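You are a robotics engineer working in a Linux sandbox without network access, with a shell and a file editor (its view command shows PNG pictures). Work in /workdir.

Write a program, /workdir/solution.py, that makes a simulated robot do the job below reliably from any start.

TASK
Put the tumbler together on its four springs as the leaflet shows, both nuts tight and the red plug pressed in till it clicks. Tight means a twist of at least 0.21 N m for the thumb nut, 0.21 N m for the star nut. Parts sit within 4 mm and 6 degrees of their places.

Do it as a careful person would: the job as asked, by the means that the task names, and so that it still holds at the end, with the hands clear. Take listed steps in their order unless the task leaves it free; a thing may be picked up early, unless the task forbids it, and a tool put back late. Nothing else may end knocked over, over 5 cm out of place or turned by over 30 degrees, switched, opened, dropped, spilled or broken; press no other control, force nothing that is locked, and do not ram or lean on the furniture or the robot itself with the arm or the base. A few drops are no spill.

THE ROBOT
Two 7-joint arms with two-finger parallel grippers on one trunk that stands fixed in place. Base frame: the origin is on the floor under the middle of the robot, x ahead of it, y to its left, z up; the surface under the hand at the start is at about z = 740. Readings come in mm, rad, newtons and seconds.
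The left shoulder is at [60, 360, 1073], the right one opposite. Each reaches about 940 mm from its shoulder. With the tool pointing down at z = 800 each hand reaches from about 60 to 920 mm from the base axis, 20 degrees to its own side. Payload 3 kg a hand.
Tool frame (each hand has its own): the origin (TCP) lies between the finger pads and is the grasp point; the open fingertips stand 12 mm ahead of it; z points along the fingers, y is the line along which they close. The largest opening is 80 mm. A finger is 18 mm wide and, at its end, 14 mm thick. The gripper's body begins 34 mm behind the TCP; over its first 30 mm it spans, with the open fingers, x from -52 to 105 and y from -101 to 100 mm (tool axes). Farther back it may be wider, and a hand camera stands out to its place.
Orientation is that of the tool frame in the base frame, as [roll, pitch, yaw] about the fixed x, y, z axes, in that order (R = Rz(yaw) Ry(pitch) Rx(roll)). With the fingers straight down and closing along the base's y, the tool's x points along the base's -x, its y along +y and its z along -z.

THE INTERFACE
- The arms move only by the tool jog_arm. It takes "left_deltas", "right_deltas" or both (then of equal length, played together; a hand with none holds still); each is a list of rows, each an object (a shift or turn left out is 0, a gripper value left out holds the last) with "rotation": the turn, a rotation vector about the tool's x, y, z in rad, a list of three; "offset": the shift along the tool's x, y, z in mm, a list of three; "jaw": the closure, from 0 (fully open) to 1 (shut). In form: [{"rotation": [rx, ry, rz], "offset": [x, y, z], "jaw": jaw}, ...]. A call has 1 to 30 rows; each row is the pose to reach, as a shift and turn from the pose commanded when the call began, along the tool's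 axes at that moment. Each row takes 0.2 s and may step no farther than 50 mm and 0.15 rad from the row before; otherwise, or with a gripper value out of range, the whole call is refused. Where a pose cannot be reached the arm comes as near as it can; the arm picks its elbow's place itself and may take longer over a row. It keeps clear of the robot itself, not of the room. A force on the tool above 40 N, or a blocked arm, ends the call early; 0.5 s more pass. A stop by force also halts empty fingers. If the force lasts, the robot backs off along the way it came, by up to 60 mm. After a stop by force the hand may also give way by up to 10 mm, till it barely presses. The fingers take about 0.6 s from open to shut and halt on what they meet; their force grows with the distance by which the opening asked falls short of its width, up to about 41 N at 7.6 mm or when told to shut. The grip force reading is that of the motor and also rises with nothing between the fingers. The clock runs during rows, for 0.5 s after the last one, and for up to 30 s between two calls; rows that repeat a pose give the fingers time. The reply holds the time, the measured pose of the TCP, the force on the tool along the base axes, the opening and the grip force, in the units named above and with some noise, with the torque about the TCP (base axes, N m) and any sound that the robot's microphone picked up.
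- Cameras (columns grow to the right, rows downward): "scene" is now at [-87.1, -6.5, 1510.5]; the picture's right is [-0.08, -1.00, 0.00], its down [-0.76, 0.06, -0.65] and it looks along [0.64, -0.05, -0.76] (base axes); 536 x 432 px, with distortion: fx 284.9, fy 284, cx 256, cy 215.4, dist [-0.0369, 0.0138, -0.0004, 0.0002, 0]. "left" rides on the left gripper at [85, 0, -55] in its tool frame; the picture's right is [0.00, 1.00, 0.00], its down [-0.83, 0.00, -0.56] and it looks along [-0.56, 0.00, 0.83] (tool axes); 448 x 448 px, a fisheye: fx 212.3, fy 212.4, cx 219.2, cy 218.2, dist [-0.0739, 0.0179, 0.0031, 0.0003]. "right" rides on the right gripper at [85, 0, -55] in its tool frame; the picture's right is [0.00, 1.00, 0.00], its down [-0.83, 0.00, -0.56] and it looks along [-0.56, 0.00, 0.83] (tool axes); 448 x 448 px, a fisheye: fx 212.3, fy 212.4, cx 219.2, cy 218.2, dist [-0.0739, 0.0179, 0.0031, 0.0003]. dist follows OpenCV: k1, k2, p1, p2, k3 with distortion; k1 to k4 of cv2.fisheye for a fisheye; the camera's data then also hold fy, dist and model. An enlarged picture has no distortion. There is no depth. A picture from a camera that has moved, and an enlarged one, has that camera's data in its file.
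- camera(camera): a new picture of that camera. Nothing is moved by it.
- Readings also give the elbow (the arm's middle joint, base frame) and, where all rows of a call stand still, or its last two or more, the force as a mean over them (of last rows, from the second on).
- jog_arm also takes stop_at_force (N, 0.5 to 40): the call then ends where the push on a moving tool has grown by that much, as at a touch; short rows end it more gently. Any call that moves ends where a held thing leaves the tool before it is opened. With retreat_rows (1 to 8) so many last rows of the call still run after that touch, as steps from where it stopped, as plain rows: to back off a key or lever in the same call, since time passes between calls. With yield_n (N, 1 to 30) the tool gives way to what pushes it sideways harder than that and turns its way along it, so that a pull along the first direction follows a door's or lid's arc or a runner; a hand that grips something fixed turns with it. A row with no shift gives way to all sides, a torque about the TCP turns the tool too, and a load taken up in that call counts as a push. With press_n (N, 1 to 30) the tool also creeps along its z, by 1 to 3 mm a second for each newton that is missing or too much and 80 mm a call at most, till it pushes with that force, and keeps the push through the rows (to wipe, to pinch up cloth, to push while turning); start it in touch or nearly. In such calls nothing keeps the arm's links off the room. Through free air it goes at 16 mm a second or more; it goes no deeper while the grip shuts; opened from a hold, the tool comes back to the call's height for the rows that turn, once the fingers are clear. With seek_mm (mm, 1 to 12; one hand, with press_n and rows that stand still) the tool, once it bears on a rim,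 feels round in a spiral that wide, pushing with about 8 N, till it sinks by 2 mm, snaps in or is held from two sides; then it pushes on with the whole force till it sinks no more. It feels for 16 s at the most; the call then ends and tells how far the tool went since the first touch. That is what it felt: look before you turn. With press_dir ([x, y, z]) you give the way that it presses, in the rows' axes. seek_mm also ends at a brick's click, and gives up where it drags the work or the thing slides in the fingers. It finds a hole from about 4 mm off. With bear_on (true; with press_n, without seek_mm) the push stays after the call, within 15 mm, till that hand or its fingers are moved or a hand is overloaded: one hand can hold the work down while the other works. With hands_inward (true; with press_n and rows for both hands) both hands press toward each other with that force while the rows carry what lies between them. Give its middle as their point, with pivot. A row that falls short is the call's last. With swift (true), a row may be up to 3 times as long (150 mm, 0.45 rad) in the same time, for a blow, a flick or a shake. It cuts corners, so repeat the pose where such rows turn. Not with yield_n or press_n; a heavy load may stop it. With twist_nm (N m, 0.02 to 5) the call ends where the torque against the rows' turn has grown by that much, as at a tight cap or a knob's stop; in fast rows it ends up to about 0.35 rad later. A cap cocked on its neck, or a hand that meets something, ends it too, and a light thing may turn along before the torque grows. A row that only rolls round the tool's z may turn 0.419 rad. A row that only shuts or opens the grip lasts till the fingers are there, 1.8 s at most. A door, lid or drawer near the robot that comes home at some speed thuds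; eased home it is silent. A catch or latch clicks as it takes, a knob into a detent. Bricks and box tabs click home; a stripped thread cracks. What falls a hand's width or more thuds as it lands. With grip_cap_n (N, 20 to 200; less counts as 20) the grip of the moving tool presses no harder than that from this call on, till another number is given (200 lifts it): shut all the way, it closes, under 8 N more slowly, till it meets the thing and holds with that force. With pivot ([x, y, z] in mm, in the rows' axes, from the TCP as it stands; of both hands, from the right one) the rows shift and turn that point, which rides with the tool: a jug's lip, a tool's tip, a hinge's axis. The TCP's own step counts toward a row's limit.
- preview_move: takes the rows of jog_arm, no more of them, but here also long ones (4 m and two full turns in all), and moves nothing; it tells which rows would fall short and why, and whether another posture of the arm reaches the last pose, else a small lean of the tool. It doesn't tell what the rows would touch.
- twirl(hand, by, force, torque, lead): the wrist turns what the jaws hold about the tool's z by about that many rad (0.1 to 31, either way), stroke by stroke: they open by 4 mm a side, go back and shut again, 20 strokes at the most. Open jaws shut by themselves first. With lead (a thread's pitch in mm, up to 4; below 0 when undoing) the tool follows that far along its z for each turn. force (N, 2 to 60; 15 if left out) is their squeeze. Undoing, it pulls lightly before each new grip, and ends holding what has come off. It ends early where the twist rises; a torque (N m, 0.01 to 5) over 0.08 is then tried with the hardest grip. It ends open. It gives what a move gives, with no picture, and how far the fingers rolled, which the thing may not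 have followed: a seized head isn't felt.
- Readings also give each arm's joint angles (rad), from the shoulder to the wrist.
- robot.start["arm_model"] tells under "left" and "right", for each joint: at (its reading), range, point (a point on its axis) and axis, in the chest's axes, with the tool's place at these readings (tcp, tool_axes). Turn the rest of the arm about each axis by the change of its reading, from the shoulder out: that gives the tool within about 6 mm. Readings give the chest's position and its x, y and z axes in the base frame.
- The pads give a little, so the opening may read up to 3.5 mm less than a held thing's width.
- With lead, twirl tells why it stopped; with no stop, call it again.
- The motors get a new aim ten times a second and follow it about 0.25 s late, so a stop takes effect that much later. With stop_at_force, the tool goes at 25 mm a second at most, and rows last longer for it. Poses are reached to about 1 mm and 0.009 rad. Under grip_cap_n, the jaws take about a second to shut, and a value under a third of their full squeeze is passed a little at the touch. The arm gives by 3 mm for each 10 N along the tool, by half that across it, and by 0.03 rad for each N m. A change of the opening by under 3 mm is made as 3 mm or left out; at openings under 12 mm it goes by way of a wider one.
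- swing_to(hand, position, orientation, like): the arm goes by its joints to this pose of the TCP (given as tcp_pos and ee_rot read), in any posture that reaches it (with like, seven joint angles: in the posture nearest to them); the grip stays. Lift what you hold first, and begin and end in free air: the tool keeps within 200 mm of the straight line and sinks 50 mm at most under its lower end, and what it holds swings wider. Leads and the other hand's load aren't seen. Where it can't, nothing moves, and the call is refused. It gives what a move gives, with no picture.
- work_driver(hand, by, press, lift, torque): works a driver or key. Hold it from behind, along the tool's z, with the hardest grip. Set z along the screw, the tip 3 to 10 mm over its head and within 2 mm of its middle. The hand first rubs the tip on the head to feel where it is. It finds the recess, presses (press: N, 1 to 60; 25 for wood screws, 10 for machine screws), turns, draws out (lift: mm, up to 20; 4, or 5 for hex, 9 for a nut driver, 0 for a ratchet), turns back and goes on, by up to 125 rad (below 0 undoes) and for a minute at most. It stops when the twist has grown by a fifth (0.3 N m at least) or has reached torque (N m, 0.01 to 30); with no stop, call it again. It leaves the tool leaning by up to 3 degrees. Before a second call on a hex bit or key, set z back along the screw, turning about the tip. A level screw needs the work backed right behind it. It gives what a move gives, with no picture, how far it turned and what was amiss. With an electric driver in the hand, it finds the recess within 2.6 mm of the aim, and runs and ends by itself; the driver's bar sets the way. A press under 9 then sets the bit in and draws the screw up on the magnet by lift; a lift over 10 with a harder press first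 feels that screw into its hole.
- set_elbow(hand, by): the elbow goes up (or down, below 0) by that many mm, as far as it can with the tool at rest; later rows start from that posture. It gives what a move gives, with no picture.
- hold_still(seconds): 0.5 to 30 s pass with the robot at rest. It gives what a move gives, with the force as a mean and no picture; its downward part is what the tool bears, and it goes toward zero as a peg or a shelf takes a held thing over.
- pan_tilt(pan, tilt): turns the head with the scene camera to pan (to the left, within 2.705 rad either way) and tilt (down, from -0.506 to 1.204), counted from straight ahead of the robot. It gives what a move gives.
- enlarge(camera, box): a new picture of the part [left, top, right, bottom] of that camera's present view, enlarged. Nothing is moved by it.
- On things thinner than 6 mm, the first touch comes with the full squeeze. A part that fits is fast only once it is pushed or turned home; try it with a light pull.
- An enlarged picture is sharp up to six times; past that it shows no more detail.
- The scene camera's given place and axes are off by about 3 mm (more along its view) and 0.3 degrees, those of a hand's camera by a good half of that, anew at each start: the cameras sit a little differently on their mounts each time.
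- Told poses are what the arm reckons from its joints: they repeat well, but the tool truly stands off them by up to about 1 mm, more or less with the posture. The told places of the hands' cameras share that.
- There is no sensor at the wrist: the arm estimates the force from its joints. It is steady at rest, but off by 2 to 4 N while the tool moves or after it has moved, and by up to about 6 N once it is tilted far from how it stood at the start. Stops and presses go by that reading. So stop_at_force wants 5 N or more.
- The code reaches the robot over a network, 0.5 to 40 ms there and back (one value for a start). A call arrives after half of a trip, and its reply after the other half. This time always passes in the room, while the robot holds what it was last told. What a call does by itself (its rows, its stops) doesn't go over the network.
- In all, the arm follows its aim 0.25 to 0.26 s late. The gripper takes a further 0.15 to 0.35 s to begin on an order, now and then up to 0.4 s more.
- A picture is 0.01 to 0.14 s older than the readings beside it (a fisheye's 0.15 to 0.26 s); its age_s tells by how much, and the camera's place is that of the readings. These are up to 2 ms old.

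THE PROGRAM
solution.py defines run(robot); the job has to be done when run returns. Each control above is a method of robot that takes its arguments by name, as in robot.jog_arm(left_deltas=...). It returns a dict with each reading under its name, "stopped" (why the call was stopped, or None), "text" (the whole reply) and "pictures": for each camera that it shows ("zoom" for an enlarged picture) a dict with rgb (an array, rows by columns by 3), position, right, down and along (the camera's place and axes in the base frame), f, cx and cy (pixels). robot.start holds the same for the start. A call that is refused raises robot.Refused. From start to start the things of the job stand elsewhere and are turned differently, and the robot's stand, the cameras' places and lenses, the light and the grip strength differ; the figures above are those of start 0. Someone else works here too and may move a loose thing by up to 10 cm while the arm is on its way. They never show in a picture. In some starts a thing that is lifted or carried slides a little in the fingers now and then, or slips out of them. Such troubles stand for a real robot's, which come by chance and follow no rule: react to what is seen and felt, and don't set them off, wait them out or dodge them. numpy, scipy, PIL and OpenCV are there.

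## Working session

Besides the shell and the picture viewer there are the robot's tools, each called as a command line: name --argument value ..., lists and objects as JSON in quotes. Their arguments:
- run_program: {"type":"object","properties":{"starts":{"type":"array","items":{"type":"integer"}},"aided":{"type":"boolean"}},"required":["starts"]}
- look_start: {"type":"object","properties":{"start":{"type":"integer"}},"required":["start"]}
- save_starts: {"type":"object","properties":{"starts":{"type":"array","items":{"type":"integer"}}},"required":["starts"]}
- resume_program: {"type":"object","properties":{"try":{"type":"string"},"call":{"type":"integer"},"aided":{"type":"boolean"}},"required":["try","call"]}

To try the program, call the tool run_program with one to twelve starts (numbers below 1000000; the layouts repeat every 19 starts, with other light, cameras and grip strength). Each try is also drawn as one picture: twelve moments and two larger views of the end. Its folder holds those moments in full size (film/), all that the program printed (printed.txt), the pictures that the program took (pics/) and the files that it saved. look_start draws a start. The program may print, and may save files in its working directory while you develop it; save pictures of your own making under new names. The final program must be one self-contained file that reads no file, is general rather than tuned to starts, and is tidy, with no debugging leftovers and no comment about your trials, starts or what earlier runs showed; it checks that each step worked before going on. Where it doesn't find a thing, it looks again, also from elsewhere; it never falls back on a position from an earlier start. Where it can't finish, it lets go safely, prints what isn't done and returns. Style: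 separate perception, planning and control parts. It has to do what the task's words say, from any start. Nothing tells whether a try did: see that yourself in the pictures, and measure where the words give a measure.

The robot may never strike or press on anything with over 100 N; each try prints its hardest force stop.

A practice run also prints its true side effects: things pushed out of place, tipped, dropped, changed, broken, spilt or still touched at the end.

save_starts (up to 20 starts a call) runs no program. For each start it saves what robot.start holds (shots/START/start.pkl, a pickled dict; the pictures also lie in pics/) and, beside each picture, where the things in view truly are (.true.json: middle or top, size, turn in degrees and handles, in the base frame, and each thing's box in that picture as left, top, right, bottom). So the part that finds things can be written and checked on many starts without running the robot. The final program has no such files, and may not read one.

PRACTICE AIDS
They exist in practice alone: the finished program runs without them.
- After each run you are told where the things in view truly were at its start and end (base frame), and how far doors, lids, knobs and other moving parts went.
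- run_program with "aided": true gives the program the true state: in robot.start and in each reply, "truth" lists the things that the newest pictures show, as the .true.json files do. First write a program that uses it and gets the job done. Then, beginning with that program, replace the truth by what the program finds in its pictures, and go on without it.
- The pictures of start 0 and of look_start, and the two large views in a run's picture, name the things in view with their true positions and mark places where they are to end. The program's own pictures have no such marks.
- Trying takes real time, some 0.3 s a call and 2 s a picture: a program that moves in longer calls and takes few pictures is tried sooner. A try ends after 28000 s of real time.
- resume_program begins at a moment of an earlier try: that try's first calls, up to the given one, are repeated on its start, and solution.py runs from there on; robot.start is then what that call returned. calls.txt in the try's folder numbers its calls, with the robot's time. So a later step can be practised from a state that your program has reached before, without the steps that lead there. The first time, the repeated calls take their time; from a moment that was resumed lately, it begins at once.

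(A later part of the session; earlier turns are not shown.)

```bash
cd /workdir && cat src/b_perception.py
```

```text
# ---------------------------------------------------------------------------------------------
# Perception
# ---------------------------------------------------------------------------------------------

CELL = 2.0
GRID = np.stack(np.meshgrid(np.arange(220, 1060, CELL), np.arange(-660, 660, CELL), indexing="ij"), -1)
LOW, TALLEST = 35.0, 270.0
TINT_SPREAD = np.array([0.25, 0.45, 0.8])
WORST_MISMATCH = 2.2


def cells_of(points):
    index = np.round((points[..., :2] - GRID[0, 0]) / CELL).astype(int)
    return tuple(np.clip(index[..., k], 0, GRID.shape[k] - 1) for k in (0, 1))


def distances_from(centre):
    return np.hypot(GRID[..., 0] - centre[0], GRID[..., 1] - centre[1])


def sample(image, pixels, order=1):
    return ndimage.map_coordinates(image, [pixels[..., 1], pixels[..., 0]], order=order)


@dataclass
class Mount:
    """Where a camera sits in its hand's frame. The rows of axes are right, down and along."""
    origin: np.ndarray
    axes: np.ndarray

    def adjusted(self, change):
        return Mount(self.origin + change[:3], self.axes @ Rotation.from_rotvec(change[3:]).as_matrix().T)


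class View:
    """A picture, with the pose of the hand whose camera took it."""

    def __init__(self, picture, hand, mount):
        self.picture, self.hand, self.mount = picture, hand, mount
        self.origin = place(hand, mount.origin)
        self.axes = mount.axes @ axes_of(hand).T
        self._gradients = {}
        self._tints = None

    def project(self, points):
        lens = self.picture
        x, y, z = np.moveaxis((np.asarray(points, float) - self.origin) @ self.axes.T, -1, 0)
        if lens.get("model") == "fisheye":
            off_axis = np.hypot(x, y) + 1e-9
            angle = np.arctan2(off_axis, z)
            gain = angle * np.polyval([*lens["dist"][::-1], 1], angle ** 2) / off_axis
        else:
            gain = 1 / np.maximum(z, 1e-3)
        return np.stack([lens["f"] * gain * x + lens["cx"], lens.get("fy", lens["f"]) * gain * y + lens["cy"]], -1)

    def scale(self, point):
        """Pixels per mm at this point."""
        return float(np.linalg.norm(self.project(point + self.axes[0]) - self.project(point)))

    def slant(self, point):
        """The angle between the vertical and the line of sight to this point."""
        return float(np.arctan2(apart(self.origin, point), self.origin[2] - point[2]))

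    @property
    def tints(self):
        """Log red/green, green/blue and green: a change of light only shifts these."""
        if self._tints is None:
            logs = np.log(cv2.GaussianBlur(self.picture["rgb"].astype(np.float32), (0, 0), 0.7) + 4)
            self._tints = np.dstack([logs[..., 0] - logs[..., 1], logs[..., 1] - logs[..., 2], logs[..., 1]])
        return self._tints

    def tints_at(self, points):
        """The tints of those of the points that lie in the picture."""
        pixels = np.round(self.project(points)).astype(int).reshape(-1, 2)
        pixels = pixels[((pixels >= 0) & (pixels < self.tints.shape[1::-1])).all(1)]
        return self.tints[pixels[:, 1], pixels[:, 0]]

    def support(self, points, tangents, blur):
        """How plainly, from 0 to 1, the picture has an edge along the tangent at each point."""
        blur = round(max(blur, 0.8), 1)
        if blur not in self._gradients:
            image = self.picture["rgb"].astype(np.float32)
            image = cv2.GaussianBlur(image / image.mean(), (0, 0), blur) * 1.25 * blur
            gx, gy = cv2.Sobel(image, -1, 1, 0, ksize=1), cv2.Sobel(image, -1, 0, 1, ksize=1)
            self._gradients[blur] = (gx * gx - gy * gy).mean(2), 2 * (gx * gy).mean(2)
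        pixels = self.project(points)
        tx, ty = np.moveaxis(self.project(points + 0.01 * tangents) - pixels, -1, 0)
        straight, diagonal = (sample(image, pixels) for image in self._gradients[blur])
        energy = (straight * (ty * ty - tx * tx) - 2 * diagonal * tx * ty) / (tx * tx + ty * ty + 1e-18)
        contrast = np.sqrt(np.maximum(energy, 0))
        return contrast / (contrast + 0.12)


def trace(edges, pose, eye):
    """The points and tangents of a part's edges at this pose, as they show from the eye."""
    axes = axes_of(pose)
    traced = [edge((eye - pose[:3]) @ axes) for edge in edges]
    points, tangents = (np.vstack(arrays) @ axes.T for arrays in zip(*traced))
    return points + pose[:3], tangents


def best_on_grid(views, edges, centre, offsets, blur):
    """The pose, among the centre plus all combinations of offsets, that the views support best."""
    shifts = np.array(list(itertools.product(*offsets[:3])))
    best = centre, -1.0
    for turn in itertools.product(*offsets[3:]):
        pose = centre + np.r_[0, 0, 0, turn]
        scores = np.zeros(len(shifts))
        for view in views:
            points, tangents = trace(edges, pose, view.origin)
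            scores += view.support(points + shifts[:, None], tangents, blur * view.scale(centre[:3])).mean(1)
        if scores.max() / len(views) > best[1]:
            best = pose + np.r_[shifts[scores.argmax()], 0, 0, 0], float(scores.max() / len(views))
    return best


def fit(views, edges, guess, span, coarse=0.8, fine=0.25):
    """Searches within span of the guess for the pose at which the edges show. Gives pose and score.

    coarse and fine are the blur, in mm, of the first search and of the last refinement.
    """
    lever = np.linalg.norm(trace(edges, pose_at(), np.full(3, 200.0))[0], axis=1).mean()
    unit = np.r_[np.ones(3), np.full(3, 1 / lever)]
    counts = np.ceil(span / (1.2 * coarse * unit)).astype(int)
    pose, score = best_on_grid(views, edges, guess,
                               [np.linspace(-s, s, 2 * n + 1) for s, n in zip(span, counts)], coarse)
    for blur, step in ((coarse, coarse / 2), (2 * fine, fine), (fine, fine / 2), (fine, fine / 6)):
        offsets = [np.array([0, -step, step]) * u if s else [0.0] for s, u in zip(span, unit)]
        for _ in range(8):
            previous = pose
            pose, score = best_on_grid(views, edges, pose, offsets, min(blur, coarse))
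            if np.allclose(pose, previous) or (np.abs(pose - guess) > 1.2 * span + 1e-9).any():
                break
    return pose, score


def locate(views, part, guess, reach, coarse=0.8):
    """Finds an upright part at the guess's height. A part that is not round may have any turn."""
    if part.radius > 40:
        guess = fit(views, part.edges[:1], guess, pose_at(reach, reach), max(coarse, reach / 15))[0]
        reach = 3.0
    return fit(views, part.edges, guess, pose_at(reach, reach, yaw=part.period / 2), coarse)


def judge_stance(views, part, guess):
    """Tells how a small part lies: the stance that explains the most edges, with its pose and score."""
    def evidence(choice):
        model, pose, _ = choice
        supports = [view.support(*trace(model.edges, pose, view.origin), 0.3 * view.scale(pose[:3])) for view in views]
        return np.sum(np.concatenate(supports) - 0.2) * (1.0 if model.tilt else 1.15)

    def candidate(model):
        rough = fit(views, model.edges, guess, pose_at(12, 12, yaw=model.period / 2), 1.2, 0.6)[0]
        return model, *fit(views, model.edges, rough, pose_at(6, 6, yaw=min(model.period, 0.15)), 0.5, 0.3)

    return max(map(candidate, STANCES[part]), key=evidence)


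def circle(centre, radius, count=32):
    return ring(radius, 0, count=count)(None)[0] + centre[:3]


def tint_error(view, part, pose, table_tint):
    """How far the colour at this pose is from the part's; up to about 1 for the part itself."""
    seen = view.tints_at(circle(raised(pose, part.face[1]), part.face[0]))
    if len(seen) < 8:
        return np.inf
    return float(np.linalg.norm((np.median(seen, 0) - table_tint - part.tint) / TINT_SPREAD))


def table_tint(view, table):
    """The table's colour: the commonest one in front of the robot."""
    spots = GRID[60:280:3, 180:480:3].reshape(-1, 2)
    seen = view.tints_at(np.c_[spots, np.full(len(spots), table)])
    tint = np.median(seen, 0)
    return np.median(seen[np.abs(seen - tint)[:, :2].max(1) < 0.15], 0)


def bare_table(view, tint):
    """The pixels that show nothing but the table."""
    hue = tint[:2] / np.linalg.norm(tint[:2])
    strength = view.tints[..., :2] @ hue / np.linalg.norm(tint[:2])
    stray = view.tints[..., :2] @ [hue[1], -hue[0]]
    shade = view.tints[..., 2] - tint[2]
    mask = (strength > 0.55) & (strength < 1.6) & (np.abs(stray) < 0.11) & (shade > -1.1) & (shade < 0.4)
    labels, _ = ndimage.label(ndimage.binary_erosion(mask, np.ones((3, 3))))
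    return (np.bincount(labels.ravel()) > 600)[labels] & (labels > 0)


def carve(views, tints, table):
    """The height above the table up to which each cell may be taken: no view sees the table through it."""
    masks = [bare_table(view, tint).astype(np.uint8) for view, tint in zip(views, tints)]
    heights = np.zeros(GRID.shape[:2], np.float32)
    taken = np.ones(GRID.shape[:2], bool)
    for z in np.arange(5, TALLEST, 10):
        points = np.c_[GRID[taken], np.full(taken.sum(), table + z)]
        taken[taken] = ~np.any([sample(mask, view.project(points), 0) for view, mask in zip(views, masks)], 0)
        heights[taken] = z + 10
    return trimmed(heights)


def trimmed(heights):
    """Carving leaves a peak over every wide thing. Those in front are taken down; a leaflet behind leans back."""
    rows, beyond = np.arange(len(heights))[:, None], 2 * len(heights)
    before = CELL * (rows - np.maximum.accumulate(np.where(heights > 0, -beyond, rows), 0))
    behind = CELL * (np.minimum.accumulate(np.where(heights > 0, beyond, rows)[::-1], 0)[::-1] - rows)
    wide, in_front = before + behind > 170, GRID[..., 0] + behind < 780
    peak = 1.5 * CELL * ndimage.distance_transform_edt(heights > 0)
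    slope = np.minimum(1.95 * before, TALLEST)
    return np.select([ndimage.maximum_filter(wide & in_front, 9), wide & (before < 150), wide],
                     [np.minimum(heights, LOW), slope, heights],
                     np.clip(heights - peak, np.minimum(heights, LOW), None)).astype(np.float32)


def footprints(heights):
    """The middle and the radius of every round spot that stands on the table."""
    inside = ndimage.distance_transform_edt(ndimage.binary_fill_holes(heights > 0) & ~wide_gaps(heights)) * CELL
    smooth = ndimage.gaussian_filter(inside, 1.0)
    peaks = (smooth == ndimage.maximum_filter(smooth, 11)) & (inside > 3.5) & (inside < 95)
    return list(zip(GRID[peaks], inside[peaks]))


def wide_gaps(heights):
    labels, _ = ndimage.label(heights == 0)
    return (np.bincount(labels.ravel()) > 150)[labels] & (labels > 0)


def mismatch(views, tints, part, pose, radius, upset):
    """How badly a footprint of this radius suits the part, and the part's pose there.

    An upset part may lie in any way, and is then known by its colour alone.
    """
    size_error = abs(radius - part.radius) / (4 + 0.12 * part.radius)
    if size_error > 2.5:
        return np.inf, pose
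    steepest = sorted(zip(views, tints), key=lambda sight: sight[0].slant(pose))[:3]

    def colour_error(model, at):
        return np.median([tint_error(view, model, at, tint) for view, tint in steepest])

    choices = [(0.7 + 1.6 * colour_error(model, pose), pose) for model in STANCES.get(part, [])[1:] if upset]
    if colour_error(part, pose) < 2.5:
        pose, score = locate([view for view, _ in steepest], part, pose, 4 + 0.1 * part.radius, coarse=1.5)
        choices.append((colour_error(part, pose) + 0.3 * size_error + 4 * (0.6 - score), pose))
    return min(choices, key=lambda choice: choice[0], default=(np.inf, pose))


@dataclass
class Hints:
    """What earlier looks and mishaps tell about where the parts are."""
    fixtures: np.ndarray = field(default_factory=lambda: np.zeros(GRID.shape[:2], bool))   # cells with other things
    doubted: list = field(default_factory=list)     # things that did not stand a closer look
    upset: set = field(default_factory=set)         # parts that may have fallen over


def share_out(views, tints, spots, wanted, hints):
    """Shares the footprints out among the wanted (part, height of its foot); None where none suits.

    Fixtures and doubted things are taken only for want of better ones.
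    """
    if not spots:
        return [None] * len(wanted)
    old = [hints.fixtures[cells_of(centre)] for centre, _ in spots]
    suits = {(part, z): [mismatch(views, tints, part, pose_at(*centre, z), radius, part in hints.upset and not known)
                         for (centre, radius), known in zip(spots, old)] for part, z in set(wanted)}
    costs = np.array([[min(cost, WORST_MISMATCH) for cost, _ in suits[kind]] for kind in wanted])
    for unlikely in [np.tile(old, (len(wanted), 1))] + [
            np.outer([part is thing.part.kind for part, _ in wanted], [apart(thing.pose, at) < 15 for at, _ in spots])
            for thing in hints.doubted]:
        costs[unlikely] += 0.7 * (WORST_MISMATCH - costs[unlikely])
    found = [None] * len(wanted)
    for k, spot in zip(*optimize.linear_sum_assignment(costs)):
        if costs[k, spot] < WORST_MISMATCH:
            found[k] = Thing(wanted[k][0], suits[wanted[k]][spot][1])
    return found


def identify(views, tints, heights, wanted, hints):
    """Finds the wanted parts. One that touches another thing has a footprint only once that thing's is taken away."""
    found = share_out(views, tints, footprints(heights), wanted, hints)
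    rest, missing = np.where(hints.fixtures, 0, heights), []
    for k, thing in enumerate(found):
        if thing is None or hints.fixtures[cells_of(thing.pose)]:
            missing.append(k)
        else:
            rest[distances_from(thing.pose) < thing.part.radius + 2 * CELL] = 0
    if missing and hints.upset:
        for k, thing in zip(missing, share_out(views, tints, footprints(rest), [wanted[k] for k in missing], hints)):
            found[k] = thing or found[k]
    return found


def erase(heights, thing):
    """Takes a known part's own trace out of the carved heights."""
    distance = distances_from(thing.pose)
    labels, _ = ndimage.label(heights > 0)
    own = np.isin(labels, labels[distance < thing.part.radius]) & (labels > 0)
    alone = own.any() and distance[own].max() < thing.part.radius + 35
    heights[own if alone else distance < thing.part.radius + 8] = 0


def filler_side(views, tints, base):
    """The base's yaw, counted toward the side on which the lid's filler hole belongs.

    The pegs leave four choices, and the label on the wall tells them apart.
    """
    yellowness = []
    for yaw in base[5] + np.arange(4) * np.pi / 2:
        seen = []
        for view, tint in zip(views, tints):
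            for angle in yaw + LABEL_TURN + np.linspace(-0.4, 0.4, 9):
                point = np.r_[base[:2] + BASE.radius * heading(angle), base[2] + LABEL_Z]
                sight = (view.origin - point) / np.linalg.norm(view.origin - point)
                if sight[:2] @ heading(angle) > 0.15:
                    seen += [colour[1] - tint[1] for colour in view.tints_at(point)]
        yellowness.append(np.percentile(seen, 75) if seen else 0.1)
    return nearest_angle(base[5] + np.argmin(yellowness) * np.pi / 2, 0.0)


def sight_pegs(view, base):
    """Each peg that the view shows, as its place on the base, its pixel and the pixels per mm there."""
    near = fit([view], BASE.edges[1:], base, pose_at(8, 8, yaw=0.06))[0]
    near = fit([view], BASE.edges[1:], near, pose_at(2, 2, 4, yaw=0.01))[0]
    pegs = [fit([view], PEG.edges, compose(near, pose_at(*at)), pose_at(0.8, 0.8), 0.5) for at in PEGS]
    return [(at, view.project(raised(peg, PEG_TOP)[:3]), view.scale(peg[:3]))
            for at, (peg, score) in zip(PEGS, pegs) if score > 0.3]


def calibrate(views, base):
    """The camera's true mount and the base's pose, from views of the pegs at several turns of the hand.

    The pegs in one view share the arm's error, which is larger than that of each sighting.
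    """
    sightings = [(view, pegs) for view in views for pegs in [sight_pegs(view, base)] if len(pegs) > 1]
    if len(sightings) < 0.7 * len(views):
        return None

    def solved(change):
        return views[0].mount.adjusted(change[:6]), base + pose_at(*change[6:8], yaw=change[8])

    def errors(change):
        (mount, pose), weighted = solved(change), [change[:3] / 1.8, change[3:6] / 0.003]
        for view, pegs in sightings:
            view = View(view.picture, view.hand, mount)
            misses = np.array([(view.project(place(pose, [*at, PEG_TOP])) - pixel) / scale for at, pixel, scale in pegs])
            weighted += [misses.mean(0) / 0.5, np.ravel(misses - misses.mean(0)) / 0.15]
        return np.concatenate(weighted)

    best = optimize.least_squares(errors, np.zeros(9), loss="soft_l1", f_scale=2, x_scale="jac")
    return solved(best.x) if best.cost < len(best.fun) else None
```

```bash
cd /workdir && cat src/c_planning.py
```

```text
# ---------------------------------------------------------------------------------------------
# Planning
# ---------------------------------------------------------------------------------------------

UP = np.array([0.0, 0.0, 1.0])
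SIDES = {"left": 1, "right": -1}
SHOULDERS = {side: np.array([60.0, 360.0 * sign, 1073.0]) for side, sign in SIDES.items()}
FULL_STRETCH = 714.0             # from the shoulder to the middle of the wrist
WRIST_RANGE = (-3.648, 2.077)    # of the last joint
WIDEST_OPENING = 80.0
SWIVEL = 0.2                     # how far the elbow may be from the top of its circle in tight places
MARGINS = (0, 2, 4, 8, 14, 24)
YAWS = np.radians(np.arange(-300, 300, 5.0))
# Ways to take a part: the hand's roll and pitch, and how far the TCP stands ahead of, beside and above its
# usual place. Where it stands beside, the jaws open wider and one of them sweeps the part in.
UPRIGHT = ((0.0, 0.0, 0.0, 0.0, 0.0),)
PITCHES = np.radians([0, -8, 8, -16, 16, -22, 24, -28, 32, 40])
LEANING = tuple(itertools.product(np.radians([0, -5, 5]), PITCHES, (0.0, -5.0, 5.0), (0.0,), (0.0,)))
SWEEPING = tuple(itertools.product((0.0,), PITCHES, (0.0, -5.0, 5.0), (-12.0, 12.0, -22.0, 22.0), (0.0,)))
BY_THE_TOP = tuple(way[:4] + (7.0,) for way in LEANING)
STEEPEST = np.radians([-28, 48])     # the pitches at which the hand can still work on the table
RIGHTING = tuple((0.0, pitch, 0.0, 0.0, 0.0) for pitch in np.linspace(*STEEPEST, 20))
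TOPPLE = np.radians(19)              # a part that is put down with less lean settles on its foot


def wrist_of(side, poses):
    up = axes_of(poses)[..., 2]
    flange = poses[..., :3] + 207 * up
    return flange + 88 * unit(square_to(up, SHOULDERS[side] - flange))


def stretch(side, poses):
    return np.linalg.norm(wrist_of(side, poses) - SHOULDERS[side], axis=-1)


def bearing(side, poses):
    return np.arctan2(poses[..., 1] - SHOULDERS[side][1], poses[..., 0] - SHOULDERS[side][0])


def yaw_with(side, pose, wrist_angle):
    """The hand's yaw at this place and angle of the last joint."""
    return bearing(side, pose) + SIDES[side] * wrist_angle


def wrist_allows(side, poses):
    angle = SIDES[side] * (poses[..., 5] - bearing(side, poses))
    slack = 0.2 + np.abs(poses[..., 3:5]).sum(-1)
    return (angle > WRIST_RANGE[0] + slack) & (angle < WRIST_RANGE[1] - slack)


def elbow_up(side, pose, joints):
    """Roughly the joint angles that hold the hand at this pose with the whole arm in one upright plane."""
    toward = bearing(side, pose)
    return [-SIDES[side] * toward, joints[1] * np.cos(joints[2]), 0.0, joints[3], 0.0, abs(joints[5]),
            SIDES[side] * (pose[5] - toward)]


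def within_reach(side, pose):
    """The pose, drawn toward the shoulder as far as the arm's length demands."""
    pose = pose.copy()
    for _ in range(3):
        pose[:2] -= max(0.0, stretch(side, pose) - FULL_STRETCH) * heading(bearing(side, pose))
    return pose


def box_shell(low, high, step=9.0):
    """Points on the sides and the bottom of a box."""
    points = np.array(list(itertools.product(*(np.linspace(a, b, int(np.ceil((b - a) / step)) + 1)
                                               for a, b in zip(low, high)))))
    return points[np.isclose(points, low).any(1) | np.isclose(points, high)[:, :2].any(1)]


HAND_BODY = np.vstack([box_shell((-21, -101, 34), (21, 101, 60)), box_shell((-26, -101, 60), (26, 101, 105)),
                       box_shell((28, -19, 43), (52, 19, 80)), box_shell((-35, 20, 105), (35, 92, 150)),
                       box_shell((-100, -14, 48), (-72, 14, 83)), box_shell((-111, -14, 60), (-26, 14, 72)),
                       *(ring(46, z, count=28)(None)[0] for z in range(105, 240, 12))])


def hand_points(opening, load=None):
    """The hand's hull in its own frame, with that of the part that it holds."""
    inner = opening / 2
    finger = np.vstack([box_shell((-9, inner, -12), (9, inner + 14, 5), 5),
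                        box_shell((-11, inner, 5), (11, inner + 24, 34), 6)])
    hull = [HAND_BODY, finger, finger * [1, -1, 1]]
    if load is not None:
        hull += [place(load.pose, circle(pose_at(), share * load.part.radius)) for share in (0.1, 0.55, 1.0)]
    return np.vstack(hull)


def forearm_shell():
    """The wrist and forearm, which bulges inward, as points toward the elbow, along the sixth axis and down."""
    rim = np.array([38, 53, 60])
    along, across = np.array(list(itertools.product([*-rim, *range(-19, 240, 19)],
                                                    [*-rim, *range(-19, 100, 18), *(70 + rim)]))).T
    depths = 60 ** 2 - np.minimum(along, 0) ** 2 - (across - np.clip(across, 0, 70)) ** 2
    return np.c_[along, across, np.sqrt(np.maximum(depths, 0))][depths > -1500]


FOREARM = forearm_shell()


def forearm_line(side, wrist, swivel):
    """The forearm's direction toward the elbow, with the elbow swung by swivel from the top of its circle."""
    home, length = unit(SHOULDERS[side] - wrist), np.linalg.norm(SHOULDERS[side] - wrist, axis=-1, keepdims=True)
    rise = unit(square_to(home, UP))
    slope = np.arccos(np.minimum((393 ** 2 + length ** 2 - 327 ** 2) / (2 * 393 * length), 1)) + 0.21
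    return home * np.cos(slope) + (rise * np.cos(swivel) + np.cross(home, rise) * np.sin(swivel)) * np.sin(slope)


def wrist_bend(side, poses):
    """How far the hand is bent against the forearm. Below 0 the wrist has to flip over."""
    wrist = wrist_of(side, poses)
    outward = unit(square_to(forearm_line(side, wrist, 0.0), wrist - SHOULDERS[side]))
    return np.sum(axes_of(poses)[..., 2] * outward, -1)


def forearm_points(side, poses, swivel):
    up = axes_of(poses)[..., 2]
    wrist = wrist_of(side, poses)
    for _ in range(2):
        along = forearm_line(side, wrist, swivel)
        back = unit(square_to(up, along))
        back *= np.sign(np.sum(back * (SHOULDERS[side] - wrist), -1, keepdims=True))
        wrist = poses[:, :3] + 207 * up + 88 * back
    across = SIDES[side] * np.cross(up, back)
    down = unit(np.cross(along, across))
    return wrist[:, None] + FOREARM @ np.stack([along, across, down * -np.sign(down[:, 2:])], 1)


def swivel_of(side, pose, elbow):
    home = unit(SHOULDERS[side] - wrist_of(side, pose))
    rise, out = unit(square_to(home, UP)), elbow - SHOULDERS[side]
    return float(np.arctan2(out @ np.cross(home, rise), out @ rise))


class Relief:
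    """The tops of everything that a hand must stay clear of."""

    def __init__(self, table, clutter, things):
        self.table = table
        clutter = ndimage.minimum_filter(clutter, 3)     # carving makes everything a cell too wide
        self.tops = np.where(clutter > 0, table + clutter, 0).astype(np.float32)
        for thing in things:
            distance = distances_from(thing.pose)
            for radius, top in thing.part.bulk:
                np.maximum(self.tops, thing.pose[2] + top, out=self.tops, where=distance <= radius + CELL / 2)
        self.grown = {margin: min(margin, 16) + cv2.dilate(
            self.tops, cv2.getStructuringElement(cv2.MORPH_ELLIPSE, (int(2 * margin / CELL) + 1,) * 2))
            for margin in MARGINS}

    def headroom(self, points, margin):
        return (points[..., 2] - self.grown[margin][cells_of(points)]).min(-1)

    def arm_room(self, side, poses, margin, swivels=(-SWIVEL, SWIVEL)):
        return np.min([self.headroom(forearm_points(side, poses, swivel), margin) for swivel in swivels], 0)

    def lift_needed(self, side, poses, hull):
        """How far each pose has to be raised for the hand and the arm to be well clear."""
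        points = hull @ np.swapaxes(axes_of(poses), 1, 2) + poses[:, None, :3]
        room = np.minimum(self.headroom(points, MARGINS[-1]), self.arm_room(side, poses, MARGINS[-1]))
        return np.maximum(0, -np.minimum(room, points[..., 2].min(-1) - self.table - 20))

    def tightness(self, side, poses, hull):
        """From 1 for a pose with room to spare to infinity for one that collides, there or on the way down."""
        points = hull @ np.swapaxes(axes_of(poses), 1, 2) + poses[:, None, :3]
        free = (points[:, :len(HAND_BODY), 2].min(-1) > self.table + 6) & (self.headroom(points, 0) >= 0)
        free[free] = self.arm_room(side, poses[free], 8) >= 0
        tightness = np.full(len(poses), np.inf)
        for margin in MARGINS[:-1]:
            free[free] = self.headroom(points[free], margin) >= 0
            tightness[free] = 15 / (margin + 1)
        return tightness


class World:
    """What is known of the table: the loose parts, the tumbler so far and the height of all else."""

    def __init__(self, table):
        self.table = table
        self.clutter = np.full(GRID.shape[:2], TALLEST, np.float32)
        self.hints = Hints()
        self.loose = []
        self.base = None
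        self.done = 0            # the number of steps

    def on_base(self, thing):
        return Thing(thing.part, compose(self.base, thing.pose))

    def cover(self):
        """The uppermost of the wide parts, in the base's frame."""
        return [thing for thing in (Thing(BASE, pose_at()), *STEPS[:self.done]) if thing.part.radius > 40][-1]

    def relief(self, without=(), stage=0):
        """The table as it is, or as it will be after more steps."""
        stage = max(stage, self.done)
        things = [thing for thing in self.loose if thing not in without and TURN_OF[thing.part.kind] >= stage]
        if self.base is not None:
            pegs = [Thing(PEG, pose_at(*at)) for at in PEGS]
            things += [self.on_base(thing) for thing in [Thing(BASE, pose_at()), *pegs, *STEPS[:stage]]]
        return Relief(self.table, self.clutter, things)


def opening_for(part):
    return part.grip_width + (14 if part.grip_width > 10 else 20)


def cruise_height(relief, side, start, goal, hull):
    """The lowest height at which the hand can go straight from above the start to above the goal."""
    z = max(start[2], goal[2])
    count = 2 + int(max(apart(start, goal) / 15, np.abs(goal - start)[3:].max() / 0.12))
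    return z + relief.lift_needed(side, np.linspace(at_height(start, z), at_height(goal, z), count), hull).max()


def plan_view(relief, side, now, target, distance, hull, mount):
    """A pose from which the hand's camera looks down on the target, as steeply as can be."""
    poses, costs = [], []
    for short in (0, 30, 70, 120):
        eye = target[:3] + np.r_[-short * heading(bearing(side, target)), distance]
        poses += [np.r_[eye - place(pose_at(yaw=yaw), mount.origin), 0, 0, yaw] for yaw in YAWS[::2]]
        costs += [short / 8] * len(YAWS[::2])
    poses = np.array(poses)
    lifts = relief.lift_needed(side, poses, hull)
    poses[:, 2] += lifts
    costs += lifts / 25 + 0.4 * np.abs(poses[:, 5] - now[5]) + np.maximum(0, stretch(side, poses) - 680) / 25
    costs[~wrist_allows(side, poses) | (stretch(side, poses) > FULL_STRETCH - 4)] = np.inf
    if np.isinf(costs.min()):
        raise Failure(f"the {side} hand cannot get a view of a part")
    return poses[costs.argmin()]


def plan_side_views(relief, side, now, target, hull):
    """Two poses above the target, a quarter turn apart, from which the camera sees it aslant."""
    poses = np.array([within_reach(side, pose_at(*target[:2], target[2] + 90, yaw=yaw)) for yaw in YAWS[::2]])
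    poses[:, 2] += relief.lift_needed(side, poses, hull)
    costs = np.where(wrist_allows(side, poses), poses[:, 2] / 25 + 0.4 * np.abs(poses[:, 5] - now[5]), np.inf)
    first = np.argmin(costs[:-9] + costs[9:])
    return poses[[first, first + 9]]


@dataclass
class Grasp:
    cost: float = np.inf
    side: str = None
    pose: np.ndarray = None
    opening: float = 0.0
    thing: Thing = None      # as the hand treats it


def treatments(thing):
    """A part that lies aslant is taken across its axis; one that lies flat also by its ends, or as if reversed."""
    if not thing.part.aslant:
        return [thing]
    kind = thing.part.kind
    across = replace(thing.part, grip_width=kind.grip_width, endwise=False)
    choices = [Thing(across, thing.pose + pose_at(yaw=turn)) for turn in np.arange(0, 6, across.period)]
    if np.isclose(across.tilt, np.pi / 2):
        shift = kind.height / 2 + across.upright.pose[0]
        choices.append(Thing(replace(across, grip_width=kind.height, endwise=True,
                                     upright=Thing(kind, across.upright.pose - pose_at(x=shift))),
                             compose(thing.pose, pose_at(x=shift))))
    return choices


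def fingertip_depth(part, roll, pitch):
    return 12 * np.cos(pitch) + 9 * abs(np.sin(pitch)) + (opening_for(part) / 2 + 10) * abs(np.sin(roll)) + 1.2


def grasp_poses(thing, way):
    """The poses of the hand, one for every yaw, that take the thing in this way; none if a finger would miss."""
    part, (roll, pitch, ahead, aside, above), centre, yaws = thing.part, way, thing.pose[:2], YAWS
    z = max(part.grip_z + above, fingertip_depth(part, roll, pitch))
    bite = z - 12 / np.cos(pitch) + ahead * np.tan(pitch) + part.grip_width / 2 * abs(np.sin(roll))
    if part.aslant:
        centre = centre + (0 if part.endwise else 4 * np.sin(part.tilt)) * heading(thing.pose[5])
        yaws = (thing.pose[5] + np.pi * (np.arange(-3, 3) + part.endwise / 2) + [[0], [-0.2], [0.2]]).ravel()
    return np.array([pose_at(*(centre + ahead * heading(yaw) + (aside + rim) * heading(yaw + np.pi / 2)),
                             thing.pose[2] + z, roll, pitch, yaw)
                     for yaw in yaws if bite < part.wall - 2.5
                     for rim in {part.grip_aside, -part.grip_aside}]).reshape(-1, 6)


def righting_pitch(part, pitch, turn):
    """The pitch at which the hand stands a part up that it took with this pitch and turn, and the lean that is left."""
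    needed = pitch - part.tilt * np.sign(np.cos(turn))
    return np.clip(needed, *STEEPEST), np.abs(needed - np.clip(needed, *STEEPEST))


def stood_up(load, hand):
    """A load that was taken lying aslant, as the upright part that is put down; unchanged if it would fall back."""
    part, turn = load.part.kind, np.pi * np.round(load.pose[5] / np.pi)
    pitch, lean = righting_pitch(load.part, hand[4], turn)
    if lean > TOPPLE or load.part.endwise:
        return load
    foot, table = place(load.pose, load.part.upright.pose[:3]), pose_at(pitch=-pitch)
    up = axes_of(table)[:, 2]
    table[:3] = foot - up * max(part.profile[0][0] * np.sin(lean), fingertip_depth(part, 0.0, pitch) + foot @ up)
    return Thing(part, table)


def detour(thing, way, poses):
    """The cost of grasps that do not right a fallen part, so that it has to be taken once more."""
    part, turn = thing.part, poses[:, 5] - thing.pose[5]
    if not part.aslant:
        return 4.0 if part.tilt and any(way) else 0.0
    lean = righting_pitch(part, way[1], turn)[1]
    return np.where((lean > TOPPLE) | part.endwise, 8, 4 * lean - 2 * abs(way[1])) + 4 * np.abs(np.sin(2 * turn))


def plan_grasp(relief, loose, ways, yaws, goal=None):
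    """The best grasp with one of the hands; yaws tells for each of these how it is turned now.

    With a goal, the wrist must also be able to turn the part to it.
    """
    best = Grasp()
    for thing, way, side in itertools.product(treatments(loose), ways, yaws):
        opening = min(opening_for(thing.part) + 2 * abs(way[3]), WIDEST_OPENING)
        poses = grasp_poses(thing, way)
        if not len(poses):
            continue
        length = stretch(side, poses)
        costs = (np.abs(way) @ [12, 2, 0.2, 0.1, 0.3] + length / 300 + np.maximum(0, length - 690) / 10
                 + 0.1 * np.abs(poses[:, 5] - yaws[side]) + 30 * np.maximum(0, -wrist_bend(side, poses))
                 + detour(thing, way, poses))
        usable = wrist_allows(side, poses) & (length < FULL_STRETCH) & (costs + 1 < best.cost)
        if goal is not None:
            landings = poses + (goal - thing.pose)
            landings[:, 5] = nearest_angle(landings[:, 5], yaw_with(side, goal, np.mean(WRIST_RANGE)))
            usable &= wrist_allows(side, landings - pose_at(yaw=0.1)) & wrist_allows(side, landings + pose_at(yaw=0.1))
        if usable.any() and opening / 2 - abs(way[3]) > thing.part.grip_width / 2 + 2.5:
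            costs = costs[usable] + relief.tightness(side, poses[usable], hand_points(opening))
            if costs.min() < best.cost:
                best = Grasp(costs.min(), side, poses[usable][costs.argmin()], opening, thing)
    return best


def ways_for(part):
    """A sweeping finger would topple a tall part."""
    if part.aslant:
        return RIGHTING + LEANING
    return LEANING + (SWEEPING if part.height < 20 else BY_THE_TOP if part is SPRING else ())


def hand_poses(load, target):
    """The poses of the hand that bring its load to the target, in all the turns that fit there."""
    period = load.part.period if load.part is LID else np.pi / 2 if load.part is PLATE else np.radians(10)
    turns = period * np.arange(-np.ceil(9 / period), np.ceil(9 / period) + 1)
    return np.array([compose(target + pose_at(yaw=turn), invert(load.pose)) for turn in turns])


def plan_mounting(side, now, load, target, across=None):
    """The hand's pose with its load at the target. With across, the jaws close across that direction."""
    poses = hand_poses(load, target)
    costs = 0.3 * np.abs(poses[:, 5] - now[5]) + np.maximum(0, stretch(side, poses) - 620) / 30
    if across is not None:
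        costs += 10 * np.abs(np.sin(poses[:, 5] - across))
    costs[~wrist_allows(side, poses) | (stretch(side, poses) > FULL_STRETCH)] = np.inf
    if np.isinf(costs.min()):
        raise Mishap(f"the {side} hand cannot turn the {load.part.name} to its place")
    return poses[costs.argmin()]


def plan_parking(world, side, now, load, fitters):
    """The hand's pose for putting its load on a free spot, where one of the fitters can take it as it should."""
    part = load.part
    relief, later = world.relief(), world.relief(stage=TURN_OF[part.kind])
    room = CELL * ndimage.distance_transform_edt(relief.tops == 0)[::10, ::10]
    spots = GRID[::10, ::10][(room > part.radius + 35) & (GRID[::10, ::10, 0] > 360)]
    hull, ways = hand_points(opening_for(part), load), RIGHTING if part.aslant else UPRIGHT
    for spot in sorted(spots, key=lambda spot: apart(spot, now) + 0.5 * apart(spot, world.base)):
        target = pose_at(*spot, world.table)
        takers = {fitter: 0.0 for fitter in fitters if stretch(fitter, raised(target, 20)) < 670}
        if not takers or apart(spot, world.base) < 150 + part.radius:
            continue
        poses = hand_poses(load, target)
        poses = poses[wrist_allows(side, poses) & (stretch(side, poses) < 690) & (wrist_bend(side, poses) > 0)]
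        poses = sorted(poses[relief.tightness(side, poses, hull) < 2], key=lambda pose: abs(pose[5] - now[5]))
        for pose in poses[::3] if part.aslant else poses[:1]:
            if plan_grasp(later, Thing(part, compose(pose, load.pose)), ways, takers).cost < 4.5:
                return pose
    return None
```

```bash
cd /workdir && cat src/d_control.py; cat dev/build.py; cat dev/debug.py; cat dev/ed.py
```

```text
# ---------------------------------------------------------------------------------------------
# Control
# ---------------------------------------------------------------------------------------------

TOOL_AXES = np.diag([-1.0, 1.0, -1.0])    # of the robot's tool frame, in the hand's frame
LEVERS = np.array([1, 1, 1, 120, 120, 120])
HOVER = 100.0                             # above a grasp
SWING_HEIGHT = 350.0                      # above the table, for moves that do not keep to a straight line


def eased(demand):
    """Shares of a move, one a row, that start and end softly; demand is its length in full rows."""
    for count in itertools.count(1):
        speeds = np.minimum(np.minimum(np.arange(count), np.arange(count)[::-1]) + 1, 3)
        if speeds.max() / speeds.sum() * demand <= 1:
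            return np.cumsum(speeds) / speeds.sum()


class Arm:
    """One arm, with its gripper and its camera."""

    def __init__(self, robot, side):
        self.robot, self.side, self.readings = robot, side, robot.start
        self.aim = self.pose
        self.lens = robot.start["pictures"][side]
        axes = axes_of(self.aim)
        self.mount = Mount((np.array(self.lens["position"]) - self.aim[:3]) @ axes,
                           np.array([self.lens[name] for name in ("right", "down", "along")]) @ axes)
        self.table_tint = None
        self.inspected = None    # the loose part that it last looked down on, and from where
        self.load = None         # the part in the jaws, with its pose in the hand's frame
        self.taken_at = None     # the hand's pose when it took its load

    def read(self, name):
        return np.array(self.readings[f"{self.side}_{name}"], float)

    @property
    def pose(self):
        axes = Rotation.from_euler("xyz", self.read("ee_rot")).as_matrix() @ TOOL_AXES
        pose = np.r_[self.read("tcp_pos"), Rotation.from_matrix(axes).as_euler("xyz")]
        pose[5] = nearest_angle(pose[5], yaw_with(self.side, pose, self.read("joint angles")[6]))
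        return pose

    @property
    def gap(self):
        return float(self.read("finger_gap"))

    def holds(self, part):
        return -4.5 < self.gap - part.grip_width < 2.5

    @property
    def hull(self):
        return hand_points(self.gap, self.load)

    def jog(self, rows, **options):
        self.readings = self.robot.jog_arm(**{f"{self.side}_deltas": rows}, **options)

    def follow(self, path, **options):
        """Goes through the poses, one a row. Tells whether it was stopped."""
        axes = axes_of(self.aim) @ TOOL_AXES
        self.jog([{"offset": ((pose - self.aim)[:3] @ axes).tolist(),
                   "rotation": Rotation.from_matrix(axes.T @ axes_of(pose) @ TOOL_AXES).as_rotvec().tolist()}
                  for pose in path], **options)
        stopped = bool(self.readings["stopped"])
        self.aim = path[-1]
        if stopped or "out of reach" in self.readings["text"]:
            self.resume()
        if self.load is not None and ("left the tool" in str(self.readings["stopped"])
                                      or self.gap < 0.5 * self.load.part.grip_width):
            lost, self.load = self.load, None
            raise Mishap(f"the {lost.part.name} slipped out of the fingers", lost.part.kind)
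        return stopped

    def resume(self):
        """After a move that the robot ended by itself, the aim is the measured pose where they truly differ."""
        self.aim = np.where(np.abs(self.pose - self.aim) < [1.2, 1.2, 0, 0.012, 0.012, 0.012], self.aim, self.pose)

    def move(self, goal, step=45.0, **options):
        """Goes straight to the goal by at most step a row. Tells whether it was stopped."""
        def demand(end):
            return max(np.linalg.norm((end - self.aim)[:3]) / step, np.linalg.norm((end - self.aim)[3:]) / 0.13)

        calls = int(np.ceil(max(demand(goal) / 27, np.linalg.norm((goal - self.aim)[3:]) / 2.9, 1)))
        for end in np.linspace(self.aim, goal, 1 + calls)[1:]:
            path = [within_reach(self.side, self.aim + share * (end - self.aim)) for share in eased(demand(end))]
            if self.follow(path[:30], **options):
                return True
        return False

    def go(self, goal):
        """Moves through free air and checks that it arrived."""
        if np.abs((goal - self.aim) * LEVERS).max() < 0.2:
            return
        for limit in (1.5, 1.5, 5.0):
            if self.move(goal, 45.0 if self.load is None else 35.0):
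                raise Mishap(f"the {self.side} hand met something: {self.readings['stopped']}")
            miss = self.pose - self.aim
            if np.abs(miss * LEVERS).max() < limit and np.abs((within_reach(self.side, goal) - self.aim) * LEVERS).max() < 1:
                return
            self.aim = self.aim + 0.7 * miss
        raise Mishap(f"the {self.side} hand cannot get where it should")

    def travel(self, relief, goal):
        """Goes up, across and down to the goal, with room for the forearm to sink on to the work below it."""
        if abs(self.read("joint angles")[2]) > (0.9 if self.load is None else 2.0):
            self.straighten(relief.table)
        z = cruise_height(relief, self.side, self.aim, goal, self.hull)
        self.go(at_height(self.aim, z))
        self.go(at_height(goal, z))
        swivel = swivel_of(self.side, self.pose, self.read("elbow"))
        if abs(swivel) > SWIVEL and relief.arm_room(self.side, raised(goal, -HOVER)[None], 14, [swivel]) < 0:
            self.straighten(relief.table)
        self.go(goal)

    def straighten(self, table):
        """Brings the elbow back on top. Left alone it drifts round till the shoulder is at its stop."""
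        self.move(at_height(self.aim, max(self.aim[2], table + SWING_HEIGHT)))
        self.swing(self.aim, elbow_up(self.side, self.aim, self.read("joint angles")))

    def swing(self, goal, like):
        turn = Rotation.from_matrix(axes_of(goal) @ TOOL_AXES).as_euler("xyz")
        try:
            self.readings = self.robot.swing_to(hand=self.side, position=goal[:3].tolist(), orientation=turn.tolist(),
                                                like=like)
            self.aim = goal
        except self.robot.Refused:
            self.readings = self.robot.set_elbow(hand=self.side, by=200)
        self.resume()

    def settle(self, goal):
        """Comes down to the goal, always the same way, till the load or TCP stands right above its place."""
        point = np.zeros(3) if self.load is None else self.load.pose[:3]
        aim = goal.copy()
        for _ in range(3):
            self.go(aim + pose_at(-2, -2, 10))
            self.follow([aim + pose_at(-1, -1, 5), aim, aim])
            miss = (place(self.pose, point) - place(goal, point))[:2]
            if np.linalg.norm(miss) < 0.4:
                break
            aim = aim - 0.6 * pose_at(*miss)

    def lower(self, z, step=2.5, force=6.0):
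        """Feels its way down to z and gives the height reached. A second try sorts out a false touch."""
        goal = at_height(self.aim, z)
        for _ in range(3):
            before = self.pose[2]
            if not self.move(goal, step, stop_at_force=force) or self.pose[2] < z + 2.5 or before - self.pose[2] < 1:
                break
        return self.pose[2]

    def open(self, gap):
        self.load = None
        self.jog([{"jaw": float(np.clip(1 - gap / WIDEST_OPENING, 0, 1))}])

    def squeeze(self, force):
        self.jog([{"jaw": 1.0}], grip_cap_n=force)

    def twirl(self, by, torque):
        """Turns the nut between the jaws. Gives the turn and whether the twist ended it."""
        self.readings = self.robot.twirl(hand=self.side, by=by, force=15, torque=torque)
        self.resume()
        return abs(self.readings.get("fingers rolled", 0.0)), bool(self.readings["stopped"])

    def rest(self):
        self.readings = self.robot.hold_still(seconds=0.5)

    def look_round(self):
        self.rest()
        return View(self.robot.camera(camera=self.side)["pictures"][self.side], self.pose, self.mount)

    def look_at(self, centre, radius):
        """An enlarged view of what lies within the radius of this point."""
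        self.rest()
        whole = View(self.lens, self.pose, self.mount)
        middle = np.array([self.lens["cx"], self.lens["cy"]])
        pixel = whole.project(centre[:3])
        half = np.clip(radius * whole.scale(centre[:3]), 38, 125)
        while np.linalg.norm(np.abs(pixel - middle) + half) > 205:
            pixel = middle + 0.95 * (pixel - middle)
        box = np.round(np.r_[pixel - half, pixel + half]).astype(int).tolist()
        return View(self.robot.enlarge(camera=self.side, box=box)["pictures"]["zoom"], self.pose, self.mount)


import glob,sys
src=''.join(open(f).read() for f in sorted(glob.glob('/workdir/src/*.py')))
open('/workdir/dev/sol.py','w').write(src)
if len(sys.argv)>1:
    extra='' if sys.argv[1]=='final' else ''.join('\n\n'+open(f'/workdir/dev/{n}.py').read() for n in sys.argv[1:])
    open('/workdir/solution.py','w').write(src.rstrip('\n')+'\n'+extra)
# ======================= development only =======================
import pickle, sys, time, traceback
np.set_printoptions(precision=2, suppress=True, linewidth=220)
STOP_AFTER = 99
NAMES = {'tumbler base': 'base', 'coil spring': 'spring', 'shaker plate': 'plate', 'tumbler bowl': 'bowl', 'tumbler lid': 'lid', 'filler plug': 'plug'}
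class Dbg:
    n = 0; truth = []; recs = []; log = None; t0 = time.time(); tiles = []; job = None; last = None; surveys = []; stances = []
def L(*a):
    print(f'#{Dbg.n}', *a, file=Dbg.log, flush=True)
def caller(skip=('fit', 'locate', 'fit_', 'call', 'jog', 'follow', 'move', 'go', 'travel', 'rest', 'w', '<listcomp>', 'locate_')):
    f = sys._getframe(2); out = []
    while f and len(out) < 3:
        if f.f_code.co_name not in skip: out.append(f.f_code.co_name)
        f = f.f_back
    return out
class Proxy:
    def __init__(s, robot): s.robot = robot; s.start = robot.start; s.Refused = robot.Refused
    def __getattr__(s, name):
        def call(**k):
            r = getattr(s.robot, name)(**k); Dbg.n += 1
            if 'truth' in r and name in ('camera', 'enlarge'):
                Dbg.truth = [dict(t, name=NAMES.get(t['name'], t['name'])) for t in r['truth'] if 'centre' in t]
            if name in ('jog_arm', 'twirl', 'swing_to', 'set_elbow'):
                h = k.get('hand') or ('left' if 'left_deltas' in k else 'right'); Dbg.last = r
                keys = ('clock', 'left_', 'right_', 'chest', 'head', 'left joints', 'right joints', 'stops so far')
                ex = ' | '.join(l for l in r['text'].split('\n') if l and not l.startswith(keys)).replace("the force on the tool changed by as much as was asked; the commanded pose now lies on the row's line, as far along as the tool got", "TOUCH")
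                L('  .', '<'.join(caller()), h[0], f"t={r['clock']:.0f}", r[h + '_tcp_pos'], np.array(r[h + '_ee_rot']), 'q', np.array(r[h + '_joint angles'])[[0, 1, 2, 6]], 'F', r[h + '_force'], 'Tz', r[h + '_torque'][2], 'gap', r[h + '_finger_gap'], ex)
                if 'left the tool' in ex: L('SLIP', '<'.join(caller()), r[h + '_tcp_pos'])
                if 'out of reach' in ex or 'short' in ex: L('SHORT', ex[:200])
            return r
        return call
def ename(edges):
    for k, v in globals().items():
        if isinstance(v, Part) and any(e in v.edges for e in edges): return k
        if k == 'STANCES':
            for L_ in v.values():
                for m in L_:
                    if edges is m.edges: return f'{m.name[:5]}@{np.degrees(m.tilt):.0f}'
        if k.endswith(('_EDGES', '_UNDERSIDE')) and any(e in v for e in edges): return k
def overlay(view, edges, pose, text, size=300):
    im = view.picture['rgb']; k = size / im.shape[0]
    im = cv2.resize(im, None, fx=k, fy=k, interpolation=cv2.INTER_AREA).copy()
    for u in (view.project(trace(edges, pose, view.origin)[0]) + .5) * k - .5:
        if abs(u).max() < 1e4: cv2.circle(im, (int(u[0] * 8), int(u[1] * 8)), 5, (0, 255, 0), -1, cv2.LINE_AA, 3)
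    cv2.putText(im, text, (2, 12), 0, .42, (255, 255, 0), 1, cv2.LINE_AA)
    return im[:size, :size]
_fit = fit
def fit(views, edges, guess, span, *a, **k):
    pose, score = _fit(views, edges, guess, span, *a, **k)
    v = views[0]; c = caller()
    if v.picture.get('model') != 'fisheye' and c[0] != 'calibrate' and 'candidate' not in c:
        n = ename(edges); part = globals().get(n); tr = ''
        if isinstance(part, Part):
            w = pose if v.hand.any() else compose(next(a for a in Dbg.job.arms.values() if a.load).pose, pose)
            T = [t for t in Dbg.truth if t['name'] == part.name]
            if T:
                t = min(T, key=lambda t: apart(t['centre'], w)); mid = place(w, [0, 0, part.height / 2])
                tr = f"err {mid - t['centre']} yaw {np.degrees(w[5]):.0f}/{t['yaw']:.0f} tilt {t['tilt']}"
                if not v.hand.any(): tr += f" inhand {place(invert(next(a for a in Dbg.job.arms.values() if a.load).pose), t['centre'])}"
        L('FIT', n, '<'.join(c), pose, 'd', pose - guess, f's={score:.2f}', tr)
        Dbg.recs.append(dict(n=Dbg.n, name=n, by=c, pic=v.picture, hand=v.hand, mount=(v.mount.origin, v.mount.axes), guess=np.array(guess), span=span, pose=pose.copy(), score=score, truth=Dbg.truth, held=[(a.pose, a.load.pose.copy(), a.gap) for a in Dbg.job.arms.values() if a.load]))
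        tile = overlay(v, edges, pose, f'{Dbg.n} {n} {c[0]} {score:.2f}')
        if Dbg.tiles and Dbg.tiles[-1][0] == Dbg.n: Dbg.tiles.pop()
        Dbg.tiles.append((Dbg.n, tile))
    return pose, score
_tint = tint_error
def tint_error(view, part, pose, tint):
    e = _tint(view, part, pose, tint)
    if caller()[0] == 'inspect': L('TINT', part.name, f'{e:.2f}')
    return e
_judge = judge_stance
def judge_stance(views, part, guess):
    m, pose, score = _judge(views, part, guess)
    T = [t for t in Dbg.truth if t['name'] == part.name]; t = min(T, key=lambda t: apart(t['centre'], pose)) if T else {}
    L('STANCE', part.name, f'{np.degrees(m.tilt):.0f}', pose, f's={score:.2f}', 'true', t.get('tilt'), t.get('centre'))
    Dbg.stances.append(dict(truth=t, name=part.name, guess=guess, views=[(x.picture, x.hand, x.mount.origin, x.mount.axes) for x in views]))
    for v in views: Dbg.tiles.append((-1, overlay(v, m.edges, pose, f'{Dbg.n} {part.name[:5]}@{np.degrees(m.tilt):.0f} {score:.2f}')))
    return m, pose, score
def wrap(cls, name, after=None):
    f = getattr(cls, name)
    def w(self, *a, **k):
        L('>>', name, *[x.name if isinstance(x, Part) else x.side if isinstance(x, Arm) else (x.part.name, x.pose) if isinstance(x, Thing) else '' for x in a], f'real {time.time() - Dbg.t0:.0f}')
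        try: r = f(self, *a, **k)
        except Mishap as m: L('MISHAP', name, m); raise
        if after: after(self, r, *a)
        return r
    setattr(cls, name, w)
def after_survey(job, r, *a):
    w = job.world; L('base', w.base, ' '.join(f'{t.part.name[:5]}({t.pose[0]:.0f},{t.pose[1]:.0f})' for t in w.loose))
    Dbg.surveys.append(dict(views=[(v.picture, v.hand, v.mount.origin, v.mount.axes) for v in job.survey_views[0]], table=w.table, base=w.base.copy(), clutter=w.clutter, loose=[(t.part.name, t.pose.copy()) for t in w.loose], n=Dbg.n))
class Enough(Exception): pass
def after_fit(job, r):
    L('STATE', ' '.join(f"{t['name']}:{t['centre']}/{t['yaw']:.0f}/{t['tilt']}" for t in Dbg.truth if t['centre'][2] > 775 and apart(t['centre'], job.world.base) < 70))
    if job.world.done >= STOP_AFTER: raise Enough
wrap(Job, 'survey', after_survey); wrap(Job, 'fit_next', after_fit)
wrap(Job, 'calibrate', lambda job, r, arm: L('mount', arm.mount.origin, 'base', job.world.base, 'table', job.world.table))
for _n in ('pick', 'put_aside', 'insert', 'tighten', 'shift', 'hand_over', 'make_room'): wrap(Job, _n)
def after_base(job, r):
    L('BASE', job.world.base, np.degrees(job.world.base[5]), [(t['centre'], t['yaw']) for t in Dbg.truth if t['name'] == 'base'])
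    if STOP_AFTER == 0: raise Enough
wrap(Job, 'measure_base', after_base)
_init = Job.__init__
def _i(self, robot): _init(self, robot); Dbg.job = self
Job.__init__ = _i
_run = run
def run(robot):
    Dbg.log = open('log.txt', 'w'); Dbg.t0 = time.time()
    try: _run(Proxy(robot))
    except Enough: print('enough')
    except Exception: L(traceback.format_exc()); print(traceback.format_exc()[-700:])
    print(f'calls {Dbg.n} real {time.time() - Dbg.t0:.0f} fitted {Dbg.job.world.done}')
    dump()
def dump():
    pickle.dump(dict(recs=Dbg.recs, surveys=Dbg.surveys, stances=Dbg.stances), open('dbg.pkl', 'wb'))
    T = [t for _, t in Dbg.tiles]
    for i in range(0, len(T), 24):
        t = T[i:i + 24]; t += [np.zeros_like(t[0])] * (-len(t) % 6)
        cv2.imwrite(f'fits{i // 24}.jpg', np.vstack([np.hstack(t[j:j + 6]) for j in range(0, len(t), 6)])[..., ::-1], [1, 92])
def sub(f,a,b,n=1):
    f='/workdir/'+f; s=open(f).read(); assert s.count(a)>=1,(f,a); open(f,'w').write(s.replace(a,b) if n==0 else s.replace(a,b,n))
def between(f,a,b,new):
    f='/workdir/'+f; s=open(f).read(); i=s.index(a); j=s.index(b,i); open(f,'w').write(s[:i]+new+s[j:])
```

```bash
cd /workdir && ls; ls tries 2>/dev/null | tail -30; cat dev/sh.py dev/sv.py; ls shots | head -30
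```

```text
dev
pics
runs
shots
solution.py
src
start0
import sys,re,glob
d=sorted(glob.glob(f'/workdir/runs/{sys.argv[1]}'))[-1]; a,b=int(sys.argv[2]),int(sys.argv[3])
for l in open(d+'/log.txt'):
    m=re.match(r'#(\d+) ',l)
    if m and a<=int(m[1])<=b: print(re.sub(r' +',' ',l.rstrip()).replace('<fit_next','').replace('<retry','')[:int(sys.argv[4]) if len(sys.argv)>4 else 260])
# offline access to surveys saved by the debug layer
import sys,glob,pickle,json,time
sys.path.insert(0,'/workdir/dev')
from sol import *
import sol
np.set_printoptions(precision=2, suppress=True, linewidth=220)
NAMES = {'tumbler base': 'base', 'coil spring': 'spring', 'shaker plate': 'plate', 'tumbler bowl': 'bowl', 'tumbler lid': 'lid', 'filler plug': 'plug'}
def rundir(s): return sorted(glob.glob(f'/workdir/runs/*_start{s}'))[-1]
def dbg(s,d=None): return pickle.load(open((d or rundir(s))+'/dbg.pkl','rb'))
def views(S): return [View(p,h,Mount(o,a)) for p,h,o,a in S['views']]
def truth(s):
    import ld
    return [(NAMES.get(t['name'],t['name']),np.array(t['centre']),t.get('yaw')) for t in ld.truth(s%19)]
def check(s,found):
    T=truth(s); out=[]; worst=0
    used=set()
    for n,p in found:
        c=[(apart(p,c),i) for i,(m,c,_) in enumerate(T) if m==n]
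        d,i=min(c)
        if d>10: out.append(f'FALSE {n} {p[:2].round()}')
        else: used.add(i); worst=max(worst,d)
    out+=[f'MISS {n} {c[:2]}' for i,(n,c,_) in enumerate(T) if i not in used]
    return round(worst,1),out
STARTS=[19,20]+list(range(22,38))
0
1
10
11
12
13
14
15
16
17
18
19
2
20
21
22
23
24
25
26
27
28
29
3
30
31
32
33
34
35
```

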